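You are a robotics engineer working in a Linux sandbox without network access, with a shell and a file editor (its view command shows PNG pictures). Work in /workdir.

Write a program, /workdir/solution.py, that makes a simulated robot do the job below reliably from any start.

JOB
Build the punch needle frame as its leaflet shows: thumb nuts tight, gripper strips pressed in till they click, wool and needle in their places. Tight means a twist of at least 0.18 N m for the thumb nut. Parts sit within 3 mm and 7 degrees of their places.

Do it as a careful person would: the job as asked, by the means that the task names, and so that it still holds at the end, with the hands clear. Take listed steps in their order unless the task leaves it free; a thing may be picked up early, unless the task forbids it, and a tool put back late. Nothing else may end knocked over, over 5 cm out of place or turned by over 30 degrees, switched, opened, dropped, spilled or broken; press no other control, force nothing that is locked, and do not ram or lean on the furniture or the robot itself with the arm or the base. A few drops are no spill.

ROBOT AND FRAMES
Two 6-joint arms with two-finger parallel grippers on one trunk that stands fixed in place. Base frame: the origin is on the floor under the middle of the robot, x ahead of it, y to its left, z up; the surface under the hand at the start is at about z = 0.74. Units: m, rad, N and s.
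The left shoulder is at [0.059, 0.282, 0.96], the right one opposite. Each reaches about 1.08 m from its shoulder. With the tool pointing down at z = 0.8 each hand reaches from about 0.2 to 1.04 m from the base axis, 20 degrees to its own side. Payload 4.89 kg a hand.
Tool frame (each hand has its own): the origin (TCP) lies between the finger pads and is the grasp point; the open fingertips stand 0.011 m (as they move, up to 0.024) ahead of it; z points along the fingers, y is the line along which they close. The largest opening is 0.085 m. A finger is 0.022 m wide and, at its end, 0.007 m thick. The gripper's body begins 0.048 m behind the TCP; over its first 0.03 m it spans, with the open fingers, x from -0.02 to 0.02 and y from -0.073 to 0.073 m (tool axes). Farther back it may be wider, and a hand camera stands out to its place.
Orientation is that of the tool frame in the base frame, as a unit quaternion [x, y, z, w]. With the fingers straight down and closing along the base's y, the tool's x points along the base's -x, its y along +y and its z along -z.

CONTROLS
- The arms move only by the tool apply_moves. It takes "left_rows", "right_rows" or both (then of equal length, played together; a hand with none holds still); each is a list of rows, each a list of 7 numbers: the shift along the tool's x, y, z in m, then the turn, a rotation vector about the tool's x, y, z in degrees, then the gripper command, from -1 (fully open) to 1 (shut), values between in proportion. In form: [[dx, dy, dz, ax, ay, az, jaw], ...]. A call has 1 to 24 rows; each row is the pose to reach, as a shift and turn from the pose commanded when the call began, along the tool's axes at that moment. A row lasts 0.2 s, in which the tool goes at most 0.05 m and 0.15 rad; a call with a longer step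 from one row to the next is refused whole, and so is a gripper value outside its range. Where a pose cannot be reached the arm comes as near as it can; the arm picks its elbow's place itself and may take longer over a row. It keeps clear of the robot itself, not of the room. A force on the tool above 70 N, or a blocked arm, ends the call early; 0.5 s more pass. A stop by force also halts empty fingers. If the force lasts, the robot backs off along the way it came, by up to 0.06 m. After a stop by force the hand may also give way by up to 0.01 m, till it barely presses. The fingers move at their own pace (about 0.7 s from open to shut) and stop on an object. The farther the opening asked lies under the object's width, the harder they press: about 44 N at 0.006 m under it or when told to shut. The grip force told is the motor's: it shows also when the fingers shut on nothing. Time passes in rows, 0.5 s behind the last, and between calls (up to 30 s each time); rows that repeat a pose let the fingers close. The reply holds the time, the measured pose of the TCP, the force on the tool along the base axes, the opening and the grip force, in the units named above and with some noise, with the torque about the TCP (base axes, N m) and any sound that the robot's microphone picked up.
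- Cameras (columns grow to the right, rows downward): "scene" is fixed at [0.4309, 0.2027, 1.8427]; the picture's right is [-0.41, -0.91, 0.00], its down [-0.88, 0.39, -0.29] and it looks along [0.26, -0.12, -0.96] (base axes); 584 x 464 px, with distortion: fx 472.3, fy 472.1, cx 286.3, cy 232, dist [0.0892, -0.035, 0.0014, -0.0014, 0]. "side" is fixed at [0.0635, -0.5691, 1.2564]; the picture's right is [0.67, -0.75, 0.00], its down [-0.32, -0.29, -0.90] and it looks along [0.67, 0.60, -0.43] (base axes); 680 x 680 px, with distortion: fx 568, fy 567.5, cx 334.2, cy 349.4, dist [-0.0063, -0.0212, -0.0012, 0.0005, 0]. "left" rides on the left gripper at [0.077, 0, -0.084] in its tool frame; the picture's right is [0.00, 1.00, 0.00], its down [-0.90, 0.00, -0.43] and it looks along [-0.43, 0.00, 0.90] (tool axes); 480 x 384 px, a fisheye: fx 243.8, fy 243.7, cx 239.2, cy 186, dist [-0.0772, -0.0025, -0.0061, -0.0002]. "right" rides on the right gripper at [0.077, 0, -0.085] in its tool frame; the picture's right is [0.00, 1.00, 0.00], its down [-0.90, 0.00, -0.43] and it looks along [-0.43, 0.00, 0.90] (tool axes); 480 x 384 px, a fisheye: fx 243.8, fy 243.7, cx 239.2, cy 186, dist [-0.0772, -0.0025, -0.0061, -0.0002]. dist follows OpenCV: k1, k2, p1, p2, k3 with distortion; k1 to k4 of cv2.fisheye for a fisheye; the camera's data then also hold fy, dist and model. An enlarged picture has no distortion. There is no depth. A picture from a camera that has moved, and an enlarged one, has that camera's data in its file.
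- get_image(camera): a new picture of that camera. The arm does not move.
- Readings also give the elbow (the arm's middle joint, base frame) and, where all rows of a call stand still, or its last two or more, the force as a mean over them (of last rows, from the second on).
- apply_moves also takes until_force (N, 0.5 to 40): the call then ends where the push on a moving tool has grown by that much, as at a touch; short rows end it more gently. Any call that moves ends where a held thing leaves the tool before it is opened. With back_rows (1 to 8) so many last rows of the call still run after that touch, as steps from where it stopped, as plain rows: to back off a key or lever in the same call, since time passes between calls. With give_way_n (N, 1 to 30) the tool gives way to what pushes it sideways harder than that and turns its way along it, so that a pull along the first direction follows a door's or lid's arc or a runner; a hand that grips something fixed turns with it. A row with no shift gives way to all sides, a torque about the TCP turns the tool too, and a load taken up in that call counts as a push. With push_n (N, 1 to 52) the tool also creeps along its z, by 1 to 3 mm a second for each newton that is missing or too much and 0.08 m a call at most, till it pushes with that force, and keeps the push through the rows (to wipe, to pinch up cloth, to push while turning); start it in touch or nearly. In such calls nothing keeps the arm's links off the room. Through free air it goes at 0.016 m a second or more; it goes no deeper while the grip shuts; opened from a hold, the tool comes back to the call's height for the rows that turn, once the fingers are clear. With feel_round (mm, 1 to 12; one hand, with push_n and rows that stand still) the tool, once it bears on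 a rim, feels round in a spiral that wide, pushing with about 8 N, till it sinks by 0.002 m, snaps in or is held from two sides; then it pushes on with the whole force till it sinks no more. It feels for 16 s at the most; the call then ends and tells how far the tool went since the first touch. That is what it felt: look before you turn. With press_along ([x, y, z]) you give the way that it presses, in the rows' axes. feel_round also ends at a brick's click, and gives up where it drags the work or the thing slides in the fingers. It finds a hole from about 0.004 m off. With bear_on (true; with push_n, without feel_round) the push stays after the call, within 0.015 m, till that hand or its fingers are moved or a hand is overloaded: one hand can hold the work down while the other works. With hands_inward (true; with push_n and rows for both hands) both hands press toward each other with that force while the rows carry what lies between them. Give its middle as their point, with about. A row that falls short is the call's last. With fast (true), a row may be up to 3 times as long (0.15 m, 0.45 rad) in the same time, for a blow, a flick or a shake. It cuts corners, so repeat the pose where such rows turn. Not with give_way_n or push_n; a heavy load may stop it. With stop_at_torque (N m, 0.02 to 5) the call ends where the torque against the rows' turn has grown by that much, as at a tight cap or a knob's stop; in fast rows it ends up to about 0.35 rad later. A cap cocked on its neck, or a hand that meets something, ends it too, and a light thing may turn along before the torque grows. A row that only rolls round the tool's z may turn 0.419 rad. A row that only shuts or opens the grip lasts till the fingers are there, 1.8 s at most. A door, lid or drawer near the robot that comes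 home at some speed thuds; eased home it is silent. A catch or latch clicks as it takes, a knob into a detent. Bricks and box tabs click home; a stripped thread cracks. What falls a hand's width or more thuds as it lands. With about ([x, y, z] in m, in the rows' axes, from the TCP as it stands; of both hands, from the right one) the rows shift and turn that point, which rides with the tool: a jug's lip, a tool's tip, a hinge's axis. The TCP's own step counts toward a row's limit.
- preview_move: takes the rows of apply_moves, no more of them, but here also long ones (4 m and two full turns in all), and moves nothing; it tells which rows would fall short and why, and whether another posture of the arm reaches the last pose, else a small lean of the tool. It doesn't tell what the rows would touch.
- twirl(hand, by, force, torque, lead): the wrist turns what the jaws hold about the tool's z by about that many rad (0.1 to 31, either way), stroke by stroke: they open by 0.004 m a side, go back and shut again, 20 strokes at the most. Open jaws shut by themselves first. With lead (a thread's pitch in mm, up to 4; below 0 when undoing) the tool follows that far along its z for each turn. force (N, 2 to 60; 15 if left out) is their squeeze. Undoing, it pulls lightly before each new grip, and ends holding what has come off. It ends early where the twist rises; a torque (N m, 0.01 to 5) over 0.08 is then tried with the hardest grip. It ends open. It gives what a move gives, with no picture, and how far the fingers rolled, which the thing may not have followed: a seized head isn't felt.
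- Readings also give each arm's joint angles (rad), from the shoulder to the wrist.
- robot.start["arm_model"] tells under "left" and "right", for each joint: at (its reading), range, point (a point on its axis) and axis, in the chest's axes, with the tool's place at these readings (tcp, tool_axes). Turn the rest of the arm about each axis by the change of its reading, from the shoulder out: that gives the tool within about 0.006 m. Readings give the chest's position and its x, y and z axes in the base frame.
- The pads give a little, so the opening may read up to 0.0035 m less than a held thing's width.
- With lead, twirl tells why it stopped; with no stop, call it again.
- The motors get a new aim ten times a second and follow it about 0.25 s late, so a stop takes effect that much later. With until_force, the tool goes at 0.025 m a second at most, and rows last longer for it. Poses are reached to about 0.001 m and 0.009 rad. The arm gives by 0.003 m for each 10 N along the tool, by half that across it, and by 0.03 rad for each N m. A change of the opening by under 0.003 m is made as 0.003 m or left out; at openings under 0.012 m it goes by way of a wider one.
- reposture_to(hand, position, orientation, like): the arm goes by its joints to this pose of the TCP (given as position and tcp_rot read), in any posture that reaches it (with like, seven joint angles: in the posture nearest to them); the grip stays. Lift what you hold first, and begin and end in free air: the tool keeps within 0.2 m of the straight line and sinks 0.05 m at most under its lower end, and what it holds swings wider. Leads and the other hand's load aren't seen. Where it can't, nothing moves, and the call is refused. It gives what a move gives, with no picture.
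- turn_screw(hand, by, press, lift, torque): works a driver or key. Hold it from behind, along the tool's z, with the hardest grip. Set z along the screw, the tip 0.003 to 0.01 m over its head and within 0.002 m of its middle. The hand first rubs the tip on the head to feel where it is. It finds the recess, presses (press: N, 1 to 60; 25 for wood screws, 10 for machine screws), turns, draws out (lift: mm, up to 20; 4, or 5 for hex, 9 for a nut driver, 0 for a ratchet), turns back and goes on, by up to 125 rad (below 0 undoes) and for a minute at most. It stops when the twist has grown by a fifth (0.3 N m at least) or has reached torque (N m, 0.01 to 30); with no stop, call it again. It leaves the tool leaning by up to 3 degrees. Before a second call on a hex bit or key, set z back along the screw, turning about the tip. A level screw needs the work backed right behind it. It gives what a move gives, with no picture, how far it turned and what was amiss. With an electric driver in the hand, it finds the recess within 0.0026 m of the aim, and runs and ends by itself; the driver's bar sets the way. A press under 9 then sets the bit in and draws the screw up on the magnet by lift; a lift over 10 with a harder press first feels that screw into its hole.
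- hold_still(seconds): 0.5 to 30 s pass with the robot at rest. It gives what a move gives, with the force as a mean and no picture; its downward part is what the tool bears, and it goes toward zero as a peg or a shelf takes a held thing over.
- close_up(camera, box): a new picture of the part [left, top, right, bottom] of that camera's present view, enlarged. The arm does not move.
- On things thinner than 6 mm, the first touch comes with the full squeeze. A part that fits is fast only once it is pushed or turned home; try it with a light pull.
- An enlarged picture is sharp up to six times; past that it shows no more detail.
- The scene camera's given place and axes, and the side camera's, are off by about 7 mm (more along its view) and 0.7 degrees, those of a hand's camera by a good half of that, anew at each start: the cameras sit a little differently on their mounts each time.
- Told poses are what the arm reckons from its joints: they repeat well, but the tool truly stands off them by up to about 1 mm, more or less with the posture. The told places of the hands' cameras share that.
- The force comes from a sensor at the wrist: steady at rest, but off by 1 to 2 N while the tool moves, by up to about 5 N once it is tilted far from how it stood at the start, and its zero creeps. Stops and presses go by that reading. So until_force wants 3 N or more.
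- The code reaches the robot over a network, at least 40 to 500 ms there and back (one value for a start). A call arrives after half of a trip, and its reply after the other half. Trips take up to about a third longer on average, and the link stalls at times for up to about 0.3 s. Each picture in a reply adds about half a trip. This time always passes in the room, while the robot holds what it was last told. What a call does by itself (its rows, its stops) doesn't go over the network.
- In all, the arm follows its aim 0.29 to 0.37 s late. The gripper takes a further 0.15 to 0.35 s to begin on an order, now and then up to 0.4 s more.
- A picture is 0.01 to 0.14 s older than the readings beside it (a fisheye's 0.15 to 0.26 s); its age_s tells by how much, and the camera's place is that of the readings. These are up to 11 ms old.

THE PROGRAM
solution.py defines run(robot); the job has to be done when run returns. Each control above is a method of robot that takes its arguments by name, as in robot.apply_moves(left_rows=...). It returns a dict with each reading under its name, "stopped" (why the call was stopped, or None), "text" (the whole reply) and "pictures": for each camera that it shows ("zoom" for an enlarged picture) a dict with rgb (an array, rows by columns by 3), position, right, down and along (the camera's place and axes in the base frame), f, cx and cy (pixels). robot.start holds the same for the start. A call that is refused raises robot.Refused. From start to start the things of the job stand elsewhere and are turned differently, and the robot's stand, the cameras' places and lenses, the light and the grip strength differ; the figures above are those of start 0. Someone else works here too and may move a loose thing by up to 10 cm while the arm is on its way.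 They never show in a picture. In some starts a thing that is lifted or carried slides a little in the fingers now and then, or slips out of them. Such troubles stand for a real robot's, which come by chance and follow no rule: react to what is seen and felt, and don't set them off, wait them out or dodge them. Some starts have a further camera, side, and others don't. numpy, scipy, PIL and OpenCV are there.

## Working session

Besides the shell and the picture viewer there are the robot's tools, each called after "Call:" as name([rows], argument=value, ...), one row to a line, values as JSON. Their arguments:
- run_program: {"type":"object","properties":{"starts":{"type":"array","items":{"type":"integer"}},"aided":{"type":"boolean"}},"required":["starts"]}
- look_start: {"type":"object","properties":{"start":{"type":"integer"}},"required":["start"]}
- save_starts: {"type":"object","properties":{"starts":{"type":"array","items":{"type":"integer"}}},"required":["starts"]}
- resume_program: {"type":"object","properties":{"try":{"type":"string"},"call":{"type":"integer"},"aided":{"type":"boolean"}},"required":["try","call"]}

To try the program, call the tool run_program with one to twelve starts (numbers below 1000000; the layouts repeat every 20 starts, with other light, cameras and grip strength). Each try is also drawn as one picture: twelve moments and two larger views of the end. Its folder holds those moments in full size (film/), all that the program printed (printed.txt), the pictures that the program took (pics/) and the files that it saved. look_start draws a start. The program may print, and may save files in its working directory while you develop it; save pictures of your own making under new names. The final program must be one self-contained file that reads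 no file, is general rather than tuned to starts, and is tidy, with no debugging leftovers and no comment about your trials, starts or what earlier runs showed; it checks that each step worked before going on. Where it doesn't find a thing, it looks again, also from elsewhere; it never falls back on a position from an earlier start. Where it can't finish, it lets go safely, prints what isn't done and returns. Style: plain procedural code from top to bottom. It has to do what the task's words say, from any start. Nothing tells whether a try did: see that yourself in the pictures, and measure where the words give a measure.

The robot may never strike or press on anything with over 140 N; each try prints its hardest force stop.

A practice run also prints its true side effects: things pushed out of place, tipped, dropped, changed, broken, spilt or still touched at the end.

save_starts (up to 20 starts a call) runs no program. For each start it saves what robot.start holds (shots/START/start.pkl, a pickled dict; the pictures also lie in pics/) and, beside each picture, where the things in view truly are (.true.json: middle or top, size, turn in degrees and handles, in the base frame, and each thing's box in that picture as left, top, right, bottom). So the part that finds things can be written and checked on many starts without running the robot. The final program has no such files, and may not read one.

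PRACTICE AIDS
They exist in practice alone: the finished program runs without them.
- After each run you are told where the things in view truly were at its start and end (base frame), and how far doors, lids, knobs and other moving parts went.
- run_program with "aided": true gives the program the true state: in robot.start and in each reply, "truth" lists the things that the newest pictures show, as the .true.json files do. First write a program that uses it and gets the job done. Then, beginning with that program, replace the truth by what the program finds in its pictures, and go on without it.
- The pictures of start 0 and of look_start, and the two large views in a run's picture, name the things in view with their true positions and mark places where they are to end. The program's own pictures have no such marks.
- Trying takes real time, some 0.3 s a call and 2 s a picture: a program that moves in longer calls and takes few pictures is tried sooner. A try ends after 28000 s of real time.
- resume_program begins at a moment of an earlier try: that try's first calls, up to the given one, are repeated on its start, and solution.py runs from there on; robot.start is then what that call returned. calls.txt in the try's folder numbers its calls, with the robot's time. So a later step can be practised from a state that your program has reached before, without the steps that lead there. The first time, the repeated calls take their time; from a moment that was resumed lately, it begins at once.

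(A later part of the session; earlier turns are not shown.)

View /workdir/runs/017_start27/film.png

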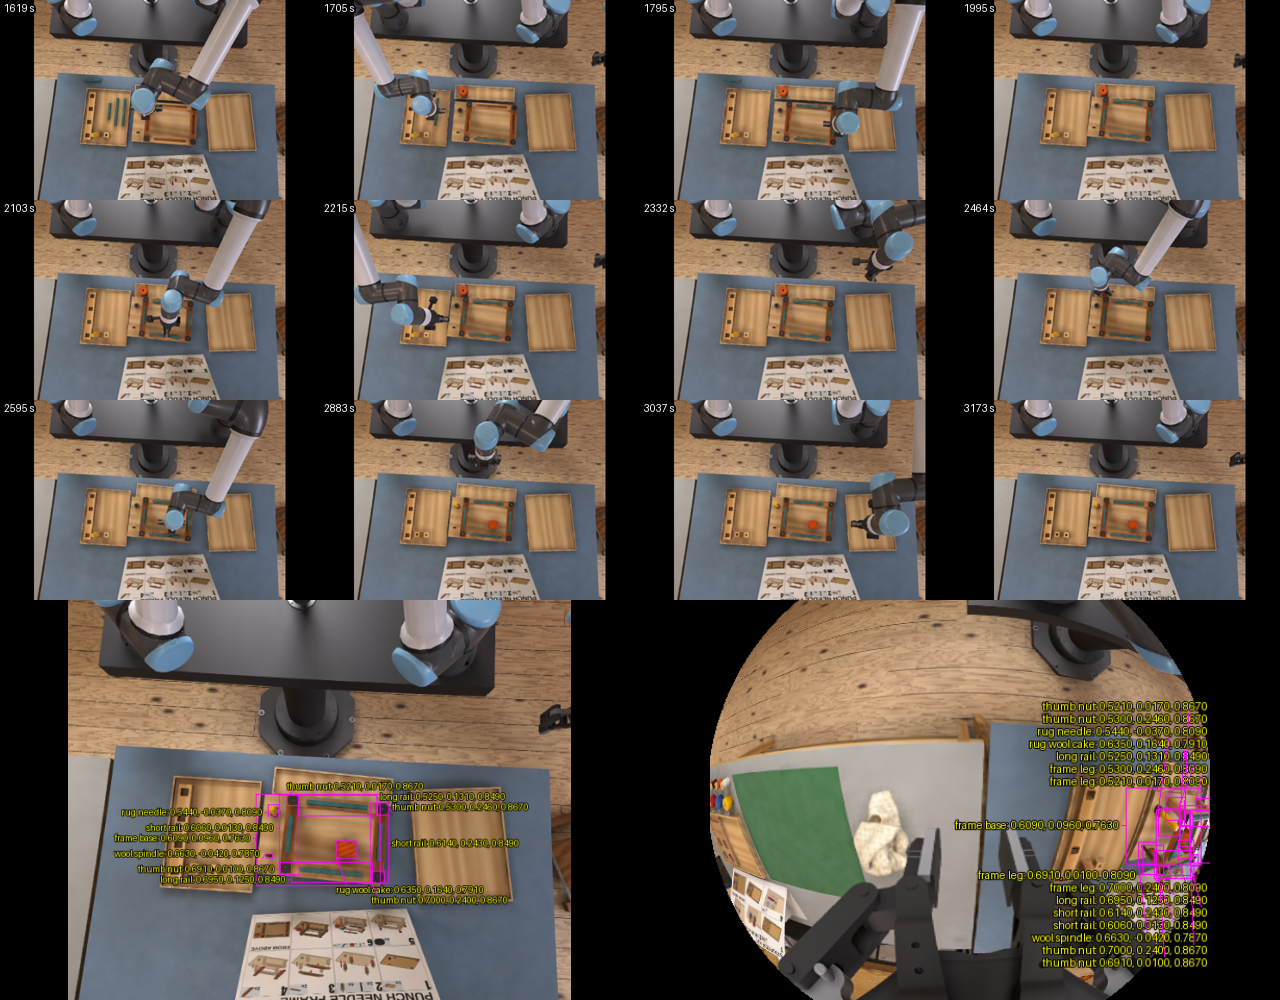

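```bash
cd /workdir; wc -l src/*.py; cat src/p0_shapes.py src/p1_arm.py
```

```text
  282 src/p0_shapes.py
  221 src/p1_arm.py
  477 src/p2_see.py
  175 src/p3_plan.py
  411 src/p4_job.py
 1566 total
"""Builds the punch needle frame of the leaflet with two arms, guided by the hand cameras.

Poses are 4 x 4 matrices in the robot's base frame. Every thing is a set of simple blocks, which
serve both to find it in a picture and to keep the hands clear of it.
"""
import itertools

import cv2
import numpy as np
from numpy.linalg import inv, norm
from scipy.optimize import least_squares
from scipy.spatial.transform import Rotation


class Setback(Exception):
    """A step did not come out as planned."""


# ---------------------------------------------------------------- geometry

def pose(place=(0, 0, 0), turn=(0, 0, 0)):
    T = np.eye(4)
    T[:3, :3] = Rotation.from_rotvec(turn).as_matrix()
    T[:3, 3] = place
    return T


def flat(x, y, z, yaw=0.0):
    return pose((x, y, z), (0, 0, yaw))


def put(T, points):
    return np.asarray(points, float) @ T[:3, :3].T + T[:3, 3]


def turn_of(T):
    return Rotation.from_matrix(T[..., :3, :3]).as_rotvec()


def shifted(T, shift):
    T = T.copy()
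    T[..., :3, 3] += shift
    return T


def turned(T, turn, about):
    """The pose after a turn (base axes) about a point."""
    return pose(about, turn) @ shifted(T, -np.asarray(about))


def unit(v):
    return v / np.maximum(norm(v, axis=-1, keepdims=True), 1e-12)


def grid(*axes):
    return np.stack(np.meshgrid(*axes, indexing="ij"), -1).reshape(-1, len(axes))


def box(length, width, bottom, top, x=0, y=0):
    """A block, from sizes in mm: its middle, its half sizes in m, and 0 for square."""
    return np.array([x, y, (bottom + top) / 2, length / 2, width / 2, (top - bottom) / 2, 0]) / 1000


def rod(across, bottom, top, x=0, y=0, tapering_to=None):
    """An upright round block: as a box, with the lower and upper radius, and 1 for round."""
    return box(across, tapering_to or across, bottom, top, x, y) + [0, 0, 0, 0, 0, 0, 1]


def pack(bodies):
    """The blocks of (blocks, pose) pairs as arrays of middles, axes, half sizes and roundness."""
    blocks = np.vstack([b for b, _ in bodies])
    half, is_round = blocks[:, 3:6].copy(), blocks[:, 6] > 0
    half[is_round, :2] = half[is_round, :2].mean(1, keepdims=True)
    return (np.vstack([put(T, b[:, :3]) for b, T in bodies]),
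            np.vstack([np.tile(T[:3, :3], (len(b), 1, 1)) for b, T in bodies]), half, is_round)


def largest(triples):
    return np.maximum(np.maximum(triples[..., 0], triples[..., 1]), triples[..., 2])


def distances(packed, points):
    """How far each point lies outside each block; negative inside."""
    middle, axes, half, is_round = packed
    local = np.abs((points - middle[:, None]) @ axes)
    local[is_round, :, 0] = norm(local[is_round, :, :2], axis=-1)
    local[is_round, :, 1] = 0
    over = local - half[:, None]
    return np.sqrt(np.maximum(over, 0) ** 2 @ np.ones(3)) + np.minimum(largest(over), 0)


def near(packed, point, radius):
    keep = distances(packed, np.reshape(point, (1, 3)))[:, 0] < radius
    return tuple(a[keep] for a in packed)


def hidden(packed, points, eye, skin):
    """Which points the blocks, thinned by skin, hide from the eye."""
    middle, axes, half, is_round = packed
    half = np.maximum(half[:, None] - skin, 1e-5)
    start, ray = (points - middle[:, None]) @ axes, (eye - points) @ axes + 1e-12
    a, b = (-half - start) / ray, (half - start) / ray
    enter, leave = np.minimum(a, b), np.maximum(a, b)
    s, r = start[is_round, :, :2], ray[is_round, :, :2]
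    square = (r * r).sum(-1)
    mid = -(s * r).sum(-1) / square
    chord = np.sqrt(np.maximum(mid ** 2 - ((s * s).sum(-1) - half[is_round, :, 0] ** 2) / square, 0))
    enter[is_round, :, :2], leave[is_round, :, :2] = (mid - chord)[..., None], (mid + chord)[..., None]
    return (np.minimum(-largest(-leave), 1) > np.maximum(largest(enter), 0)).any(0)


def shell(block, spacing, inset=0.0):
    """Points on the faces of a block, moved inward by inset."""
    half = np.maximum(block[3:6] - inset, 1e-6)
    counts = np.ceil(2 * half / spacing - 0.01).astype(int) + 1
    points = grid(*[np.linspace(-1, 1, n) for n in counts])
    points = points[np.abs(points).max(1) == 1]
    if block[6]:
        rim = np.abs(points[:, :2]).max(1, keepdims=True)
        radius = np.interp(points[:, 2:], [-1, 1], half[:2])
        return block[:3] + np.c_[unit(points[:, :2]) * rim * radius, points[:, 2] * half[2]]
    return block[:3] + points * half


def stroke(a, b, spacing):
    """Points along a straight edge, each with the edge's direction."""
    count = max(2, round(norm(b - a) / spacing))
    along = (np.arange(count)[:, None] + 0.5) / count
    return np.c_[a + along * (b - a), np.tile(unit(b - a), (count, 1))]


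def block_edges(block, spacing):
    """Points, directions and outward directions along the edges of a block."""
    middle, half, found = block[:3], block[3:6], []
    if block[6]:
        for side, radius in zip((-1, 1), half[:2]):
            angles = np.linspace(0, 2 * np.pi, max(16, int(6.3 * radius / spacing)), endpoint=False)
            out = np.c_[np.cos(angles), np.sin(angles), 0 * angles]
            up = np.array([0, 0, side])
            found.append(np.c_[middle + radius * out + up * half[2], np.cross(up, out), out, 0 * out + up])
        return np.vstack(found)
    for axis, sign_v, sign_w in itertools.product(range(3), (-1, 1), (-1, 1)):
        u, v, w = np.roll(np.eye(3), -axis, 0) * [[1], [sign_v], [sign_w]]
        line = stroke(middle + (v + w - u) * half, middle + (v + w + u) * half, spacing)
        found.append(np.c_[line, np.tile(np.r_[v, w], (len(line), 1))])
    return np.vstack(found)


WOOD = ((0.03, -0.02, -0.25), (0.1, 0.14, 0.7))


def model(solids, holes=(), tint=WOOD, folds=2, tumbles=()):
    """A kind of thing. tint: its log red/green, blue/green and green against the base's wood,
    and their spreads. folds: in how many turns about its z it is the same. tumbles: how it may lie when upset."""
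    solids = np.array(solids)
    own = pack([(solids, np.eye(4))])
    hull = np.vstack([shell(b, 0.012) for b in solids])
    size = np.ptp(hull, axis=0).max()
    spacing = np.clip(size / 80, 0.0012, 0.003)
    edges = np.vstack([block_edges(b, spacing) for b in solids])
    for a, b in ((1, -1), (-1, 1)):
        beside = edges[:, :3] + 3e-4 * (a * edges[:, 6:9] + b * edges[:, 9:])
        edges = edges[distances(own, beside).min(0) > 0]
    skin = np.vstack([shell(b, np.clip(size / 30, 0.003, 0.01 if size > 0.28 else 0.005)) for b in solids])
    skin = skin[norm(skin[:, None] - edges[:, :3], axis=-1).min(1) > 0.002]
    skin = skin[(distances(own, skin) < 1e-4).sum(0) <= 1]
    for hole in holes:
        rim = block_edges(hole, spacing / 2)
        edges = np.vstack([edges, rim[rim[:, 2] > hole[2] + hole[5] - 1e-6]])
        skin = skin[distances(pack([(hole[None], np.eye(4))]), skin)[0] > 0.001]
    rests = []
    for turn in ((0, 0, 0), *tumbles):
        lying = put(pose(turn=turn), hull)
        low, high = lying.min(0), lying.max(0)
        rests.append(pose((*-(low + high)[:2] / 2, -low[2]), turn))
    return dict(solids=solids, own=own, hull=hull, size=size, spacing=spacing, edges=edges[:, :6],
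                skin=skin, core=np.vstack([shell(b, size / 12, 0.0015) for b in solids]), tint=np.array(tint), folds=folds, rests=rests,
                middle=(hull.min(0) + hull.max(0)) / 2)


def tray(length, width, height):
    walls = [box(5, width, 0, height, x=s * (length - 5) / 2) for s in (-1, 1)]
    walls += [box(length - 10, 5, 0, height, y=s * (width - 5) / 2) for s in (-1, 1)]
    return model([box(length - 10, width - 10, 0, 6), *walls])


# ---------------------------------------------------------------- the kit

TABLE = 0.74
UP = np.array([0, 0, 1.0])
TOPPLED = ((0, np.pi / 2, 0),)
ROLLED = ((np.pi / 2, 0, 0), (np.pi, 0, 0))
CORNERS = [(x, y) for y in (85, -85) for x in (-147, 83)]
SPINDLE_HOLE, NEEDLE_HOLDER = (135, 60), (135, -60)
SOCKETS = [("leg", flat(x, -0.085, 0.01)) for x in (-0.108, -0.036, 0.036, 0.108)]
SOCKETS += [("spindle", flat(0.1, 0.015, 0.009)), ("needle", flat(0.1, -0.03, 0.01))]
FIXTURES = ("base", "wide tray", "narrow tray")
TEAL = ((-0.62, 0.3, -0.5), (0.17, 0.14, 0.7))
KINDS = {
    "base": model([box(340, 220, -24, 0), rod(28, 0, 22, *NEEDLE_HOLDER)],
                  [box(20.7, 20.7, -18, 0, x, y) for x, y in CORNERS]
                  + [rod(10.5, -19, 0, *SPINDLE_HOLE), rod(10.5, 0, 22, *NEEDLE_HOLDER)], folds=1),
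    "wide tray": tray(310, 250, 15.5),
    "narrow tray": tray(342, 80.5, 14),
    "rack": model([box(260, 36, 6, 28, 0, -85), box(28, 28, 6, 28, 100, 15), box(28, 28, 6, 46, 100, -30)]),
    "leg": model([box(20, 20, 0, 18), box(26, 26, 18, 92), rod(6, 92, 126)],
                 tint=((0.12, -0.11, -0.3), (0.09, 0.13, 0.6)), folds=4, tumbles=TOPPLED),
    "spindle": model([rod(10, 0, 85)], tint=((0.08, 0, -0.85), (0.1, 0.16, 0.5)), folds=12, tumbles=TOPPLED),
    "long rail": model([box(260, 30, 0, 10), box(200, 30, 10, 20)],
                       [box(157, 13, 14, 20), rod(7.5, 0, 10, -115), rod(7.5, 0, 10, 115)],
                       tint=((0.15, -0.11, -0.5), (0.09, 0.12, 0.6)), tumbles=ROLLED),
    "short rail": model([box(140, 30, 0, 10), box(200, 30, 10, 20)],
                        [box(96, 13, 14, 20), rod(7.5, 10, 20, -85), rod(7.5, 10, 20, 85)],
                        tint=((0.33, -0.26, -0.9), (0.11, 0.24, 0.6)), tumbles=ROLLED),
    "nut": model([rod(18, 0, 4), rod(27.6, 4, 16)], [rod(6.5, 0, 16)],
                 tint=((-0.08, 0.2, -1.05), (0.14, 0.22, 0.55)), folds=12, tumbles=ROLLED),
    "long strip": model([box(155, 12, 0, 14)], tint=TEAL, tumbles=ROLLED[:1]),
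    "short strip": model([box(95, 12, 0, 14)], tint=TEAL, tumbles=ROLLED[:1]),
    "wool": model([rod(54, 4, 37), rod(46, 0, 4, tapering_to=54), rod(54, 37, 42, tapering_to=44)],
                  [rod(13.7, 0, 42)], tint=((0.57, -0.28, -0.65), (0.18, 0.28, 0.6)), folds=12, tumbles=TOPPLED),
    "needle": model([rod(3.7, 0, 20), rod(9.7, 20, 33), rod(20, 35, 78, tapering_to=21),
                     rod(21, 78, 97, tapering_to=16.3), rod(16.3, 97, 110, tapering_to=19.2),
                     rod(19.2, 110, 118, tapering_to=13.8)], tint=((0.05, -1.3, -0.1), (0.12, 0.7, 0.6)), folds=12, tumbles=TOPPLED),
}

# ---------------------------------------------------------------- what is known of the room

things, last_seen = [], {}


def add(name, T):
    """A new thing. hand and grip tell who holds it and how; seat is its pose on the base."""
    things.append(dict(name=name, kind=KINDS[name], pose=T, hand=None, grip=None, seat=None))
    return things[-1]


def forget(thing):
    last_seen[thing["name"]] = thing["pose"][:3, 3]
    things[:] = [t for t in things if t is not thing]


def named(*names):
    return [t for t in things if t["name"] in names]


def riders(thing):
    """What is mounted on a thing."""
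    return [t for t in things if t["seat"] is not None] if thing["name"] == "base" else []


def move(thing, T):
    thing["pose"] = T
    for rider in riders(thing):
        rider["pose"] = T @ rider["seat"]


def held_by(hand):
    return next((t for t in things if t["hand"] == hand), None)


def middle_of(thing):
    return put(thing["pose"], thing["kind"]["middle"])


def obstacles(left_out=None, more=()):
    """The table, the leaflet that leans behind the base, and the things that are not held."""
    bodies = [(box(4000, 4000, -100, 0)[None], flat(0, 0, TABLE)), *more]
    for base in named("base"):
        bodies.append((box(560, 20, 0, 320, y=10)[None], base["pose"] @ pose((0, 0.13, -0.024), (-0.47, 0, 0))))
    return pack(bodies + [(t["kind"]["solids"], t["pose"]) for t in things if not t["hand"] and t is not left_out])


def floor_at(points):
    """The height of the table, tray floor or base under each point."""
    heights = np.full(len(points), TABLE)
    for thing in named(*FIXTURES):
        slab = thing["kind"]["solids"][0]
        local = put(inv(thing["pose"]), np.c_[points[:, :2], heights])
        heights[(np.abs(local[:, :2]) < slab[3:5]).all(1)] = TABLE + 2 * slab[5]
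    return heights


# ---------------------------------------------------------------- the arms

HANDS = {"left": 1, "right": -1}
OTHER = {"left": "right", "right": "left"}
DOWN = pose(turn=(0, np.pi, 0))
WIDEST, GIVE = 0.085, 0.0003
link, readings, tool, aim, jaws = {"snaps": 0}, {}, {}, {}, {}


def note(reply):
    """Takes in the readings of a reply; held things move with their hands."""
    readings.update(reply)
    link["snaps"] += "snap" in str(reply.get("heard"))
    for hand in HANDS:
        turn = Rotation.from_quat(readings[hand + "_tcp_rot"]).as_rotvec()
        tool[hand] = pose(readings[hand + "_position"], turn)
    for thing in things:
        if thing["hand"]:
            thing["pose"] = tool[thing["hand"]] @ thing["grip"]
    return reply


def call(control, **arguments):
    try:
        return note(getattr(link["robot"], control)(**arguments))
    except link["robot"].Refused as refusal:
        raise Setback(f"{control} was refused: {refusal}")


def posture(hand, poses):
    """For tool poses: the reach to spare, the last joint's angle, the arm's heading, and points
    along wrist and forearm. The spare reach is negative where a joint would near its limit."""
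    side, z = HANDS[hand], poses[:, :3, 2]
    shoulder = np.array([0.06, 0.42 * side, 0.96])
    wrist = poses[:, :3, 3] - 0.242 * z
    out = wrist - shoulder
    radius = norm(out[:, :2], axis=1)
    heading = np.arctan2(out[:, 1], out[:, 0]) + side * np.arcsin(0.1336 / np.maximum(radius, 0.14))
    across = np.c_[-np.sin(heading), np.cos(heading), 0 * heading]
    ahead = unit(np.cross(z, across))
    knuckle = wrist - 0.0997 * ahead
    forearm = knuckle + 0.1336 * side * across
    stretch = norm(forearm - shoulder, axis=1)
    roll = np.arctan2(-(poses[:, :3, 0] * np.cross(z, ahead)).sum(1), -(poses[:, :3, 0] * ahead).sum(1))
    sound = ((np.abs(roll) < 2.95) & (np.abs((z * across).sum(1)) < 0.93) & (stretch > 0.27)
             & (radius > 0.25) & (np.abs(heading) < 1.7) & (ahead[:, 2] > -0.9))
    joints = np.stack([wrist + 0.08 * z, wrist, knuckle, forearm], 1)
    return np.where(sound, 0.8155 - stretch, -1), roll, heading, joints


def fingertip(opening):
    """How far the fingertips stand ahead of the TCP."""
    return 0.011 + 0.935 * (np.sqrt(0.05715 ** 2 - (opening / 2 - 0.0049) ** 2) - 0.043)


def gripper(opening):
    """The gripper's blocks in the tool frame: fingertips, fingers, then knuckles, body and camera."""
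    gap, tip = opening * 500, fingertip(opening) * 1000
    pairs = [(22, 7, tip - 8, tip, gap + 3.5), (22, 13, tip - 40, tip - 8, gap + 6.5),
             (39, 30, tip - 58, tip - 38, gap + 16), (39, 50, -90, tip - 58, 40 + gap / 5)]
    return np.array([box(*pair[:4], y=side * pair[4]) for pair in pairs for side in (-1, 1)]
                    + [box(60, 75, -100, -62), rod(80, -170, -100), box(34, 30, -115, -75, 83),
                       box(50, 40, -125, -105, 50), box(24, 40, -120, -75, -48)])


def gripper_balls(opening, known={}):
    """The gripper as balls in the tool frame: rows of x, y, z and radius."""
    key = round(opening * 2000)
    if key not in known:
        sizes = [(0.005, 0.0008)] * 2 + [(0.008, 0.0025)] * 2 + [(0.018, 0.009)] * 4 + [(0.024, 0.012)] * 5
        shells = [(shell(block, *size), size[1]) for block, size in zip(gripper(key / 2000), sizes)]
        known[key] = np.vstack([np.c_[points, np.full(len(points), radius)] for points, radius in shells])
    return known[key]


def clearance(packed, T, balls, enough):
    """The least gap between balls that ride at pose T and the blocks, up to enough."""
    points, least = put(T, balls[:, :3]), enough
    middle = points.mean(0)
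    packed = near(packed, middle, (norm(points - middle, axis=1) + balls[:, 3]).max() + enough)
    if len(packed[0]):
        least = min(least, (distances(packed, points) - balls[:, 3]).min())
    return least


def arm_clearance(packed, joints):
    return distances(packed, joints.reshape(-1, 3)).min(0).reshape(len(joints), -1).min(1) - 0.06


def hand_balls(hand):
    """The hand as it is now, with what it holds."""
    balls, load = gripper_balls(readings[hand + "_opening"]), held_by(hand)
    if load:
        points = put(load["grip"], load["kind"]["hull"])
        balls = np.vstack([balls, np.c_[points, np.full(len(points), 0.002)]])
    return balls


def slide(start, end, step):
    """Poses along a straight line and the shortest turn."""
    turn, shift = turn_of(end @ inv(start)), end[:3, 3] - start[:3, 3]
    count = int(max(norm(shift) / step, norm(turn) / 0.1)) + 1
    return [shifted(turned(start, turn * k / count, start[:3, 3]), shift * k / count) for k in range(1, count + 1)]


def glide(hand, start, end):
    """Poses along a straight line, turning the way round that keeps the wrist within its range."""
    _, roll, heading, _ = posture(hand, np.array([start, end]))
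    ends = []
    for T in (start, end):
        lean = unit(np.cross(-UP, T[:3, 2])) * np.arccos(np.clip(-T[2, 2], -1, 1))
        level = pose(turn=-lean) @ T @ DOWN
        ends.append(np.r_[T[:3, 3], lean, np.arctan2(level[1, 0], level[0, 0])])
    change = ends[1] - ends[0]
    change[6] += 2 * np.pi * round((np.diff(heading - roll)[0] - change[6]) / (2 * np.pi))
    count = int(max(norm(change[:3]) / 0.04, (norm(change[3:6]) + abs(change[6])) / 0.135)) + 1
    steps = [ends[0] + change * k / count for k in range(1, count + 1)]
    return [pose(s[:3], s[3:6]) @ flat(0, 0, 0, s[6]) @ DOWN for s in steps]


def rows(hand, poses):
    steps = inv(aim[hand]) @ np.array(poses)
    jaw = np.full(len(steps), np.clip(1 - 2 * jaws[hand] / WIDEST, -1, 1))
    return {hand + "_rows": np.c_[steps[:, :3, 3], np.degrees(turn_of(steps)), jaw].tolist()}


def apart(a, b):
    """The distance and the angle between two poses."""
    return norm(a[:3, 3] - b[:3, 3]), norm(turn_of(a @ inv(b)))


def follow(hand, poses):
    """Moves through free air and comes to rest."""
    poses = list(poses) + [poses[-1]]
    for first in range(0, len(poses), 22):
        stretch = poses[first:first + 22]
        stopped = call("apply_moves", **rows(hand, stretch))["stopped"]
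        aim[hand] = stretch[-1]
        off, askew = apart(aim[hand], tool[hand])
        if stopped or off > 0.0015 or askew > 0.015:
            aim[hand] = tool[hand]
        if stopped or off > 0.015 or askew > 0.1:
            raise Setback(f"the {hand} hand did not get through: {stopped or 'it fell short'}")


def feel(hand, shift, force=5.0, step=0.005):
    """Moves in a straight line until something is touched; returns the length that was left."""
    start, way = aim[hand], unit(shift)
    poses = slide(start, shifted(start, shift), max(step, norm(shift) / 23))
    if not call("apply_moves", **rows(hand, poses), until_force=force)["stopped"]:
        aim[hand] = poses[-1]
        return 0.0
    gone = (tool[hand] - start)[:3, 3] @ way
    aim[hand] = shifted(start, gone * way)
    return max(norm(shift) - gone, 1e-4)


def press(hand, force, seconds, **options):
    """Presses straight down with that force, then eases off."""
    stopped = call("apply_moves", **rows(hand, [aim[hand]] * round(seconds * 5)), push_n=force,
                   press_along=(-aim[hand][2, :3]).tolist(), **options)["stopped"]
    bearing = shifted(aim[hand], (tool[hand] - aim[hand])[:3, 3])
    aim[hand] = bearing
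    if not stopped:
        aim[hand] = shifted(bearing, -GIVE * readings[hand + "_contact_force"][2] * UP)
        follow(hand, [bearing])


def set_jaws(hand, opening):
    jaws[hand] = opening
    call("apply_moves", **rows(hand, [aim[hand]] * 2))
    return readings[hand + "_opening"]


def ways_to(hand, goal):
    """Ways to the goal that rise, cross and sink again: the lowest first."""
    start = aim[hand]
    shoulder = np.array([0.06, 0.42 * HANDS[hand], 0.96])
    for height in np.arange(min(start[2, 3], goal[2, 3]), 1.25, 0.02):
        for inward in (0, 0.03, 0.08):
            tops = []
            for T in (start, goal):
                rise = max(height - T[2, 3], 0)
                back = unit((shoulder - T[:3, 3]) * [1, 1, 0]) * min(inward, rise)
                tops.append(shifted(T, rise * UP + back))
            yield slide(start, tops[0], 0.03), glide(hand, *tops), slide(tops[1], goal, 0.03)


def hand_bodies(hand):
    """The hand and what it holds, as blocks with their poses."""
    loads = [(t["kind"]["solids"], t["pose"]) for t in things if t["hand"] == hand]
    return [(gripper(readings[hand + "_opening"]), tool[hand])] + loads


def travel(hand, goal, alone=True):
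    """Takes the hand, with its load, to the goal by a way that is clear and within reach."""
    if alone:
        park(OTHER[hand])
    packed, balls = obstacles(more=hand_bodies(OTHER[hand])), hand_balls(hand)
    at_ends = [clearance(packed, T, balls, 0.012) - 0.002 for T in (aim[hand], goal)]
    for up, across, down in ways_to(hand, goal):
        way = np.array([aim[hand], *up, *across, *down])
        spare, roll, _, joints = posture(hand, way)
        if spare.min() < min(spare[0], 0) or np.abs(np.diff(roll)).max() > 1:
            continue
        if arm_clearance(packed, joints).min() < 0:
            continue
        stages = (([up[-1], *across], 0.012), ([aim[hand], *up], at_ends[0]), ([across[-1], *down], at_ends[1]))
        if all(clearance(packed, T, balls, needed) >= needed for poses, needed in stages
               for a, b in zip(poses, poses[1:]) for T in slide(a, b, 0.014)):
            moving = [b for a, b in zip(way, way[1:]) if sum(apart(a, b)) > 1e-6]
            return follow(hand, moving or [goal])
    raise Setback(f"the {hand} hand has no clear way")


def park(hand):
    resting = flat(0.38, 0.56 * HANDS[hand], 1.1) @ DOWN
    if apart(aim[hand], resting)[0] > 0.02:
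        travel(hand, resting, alone=False)
```

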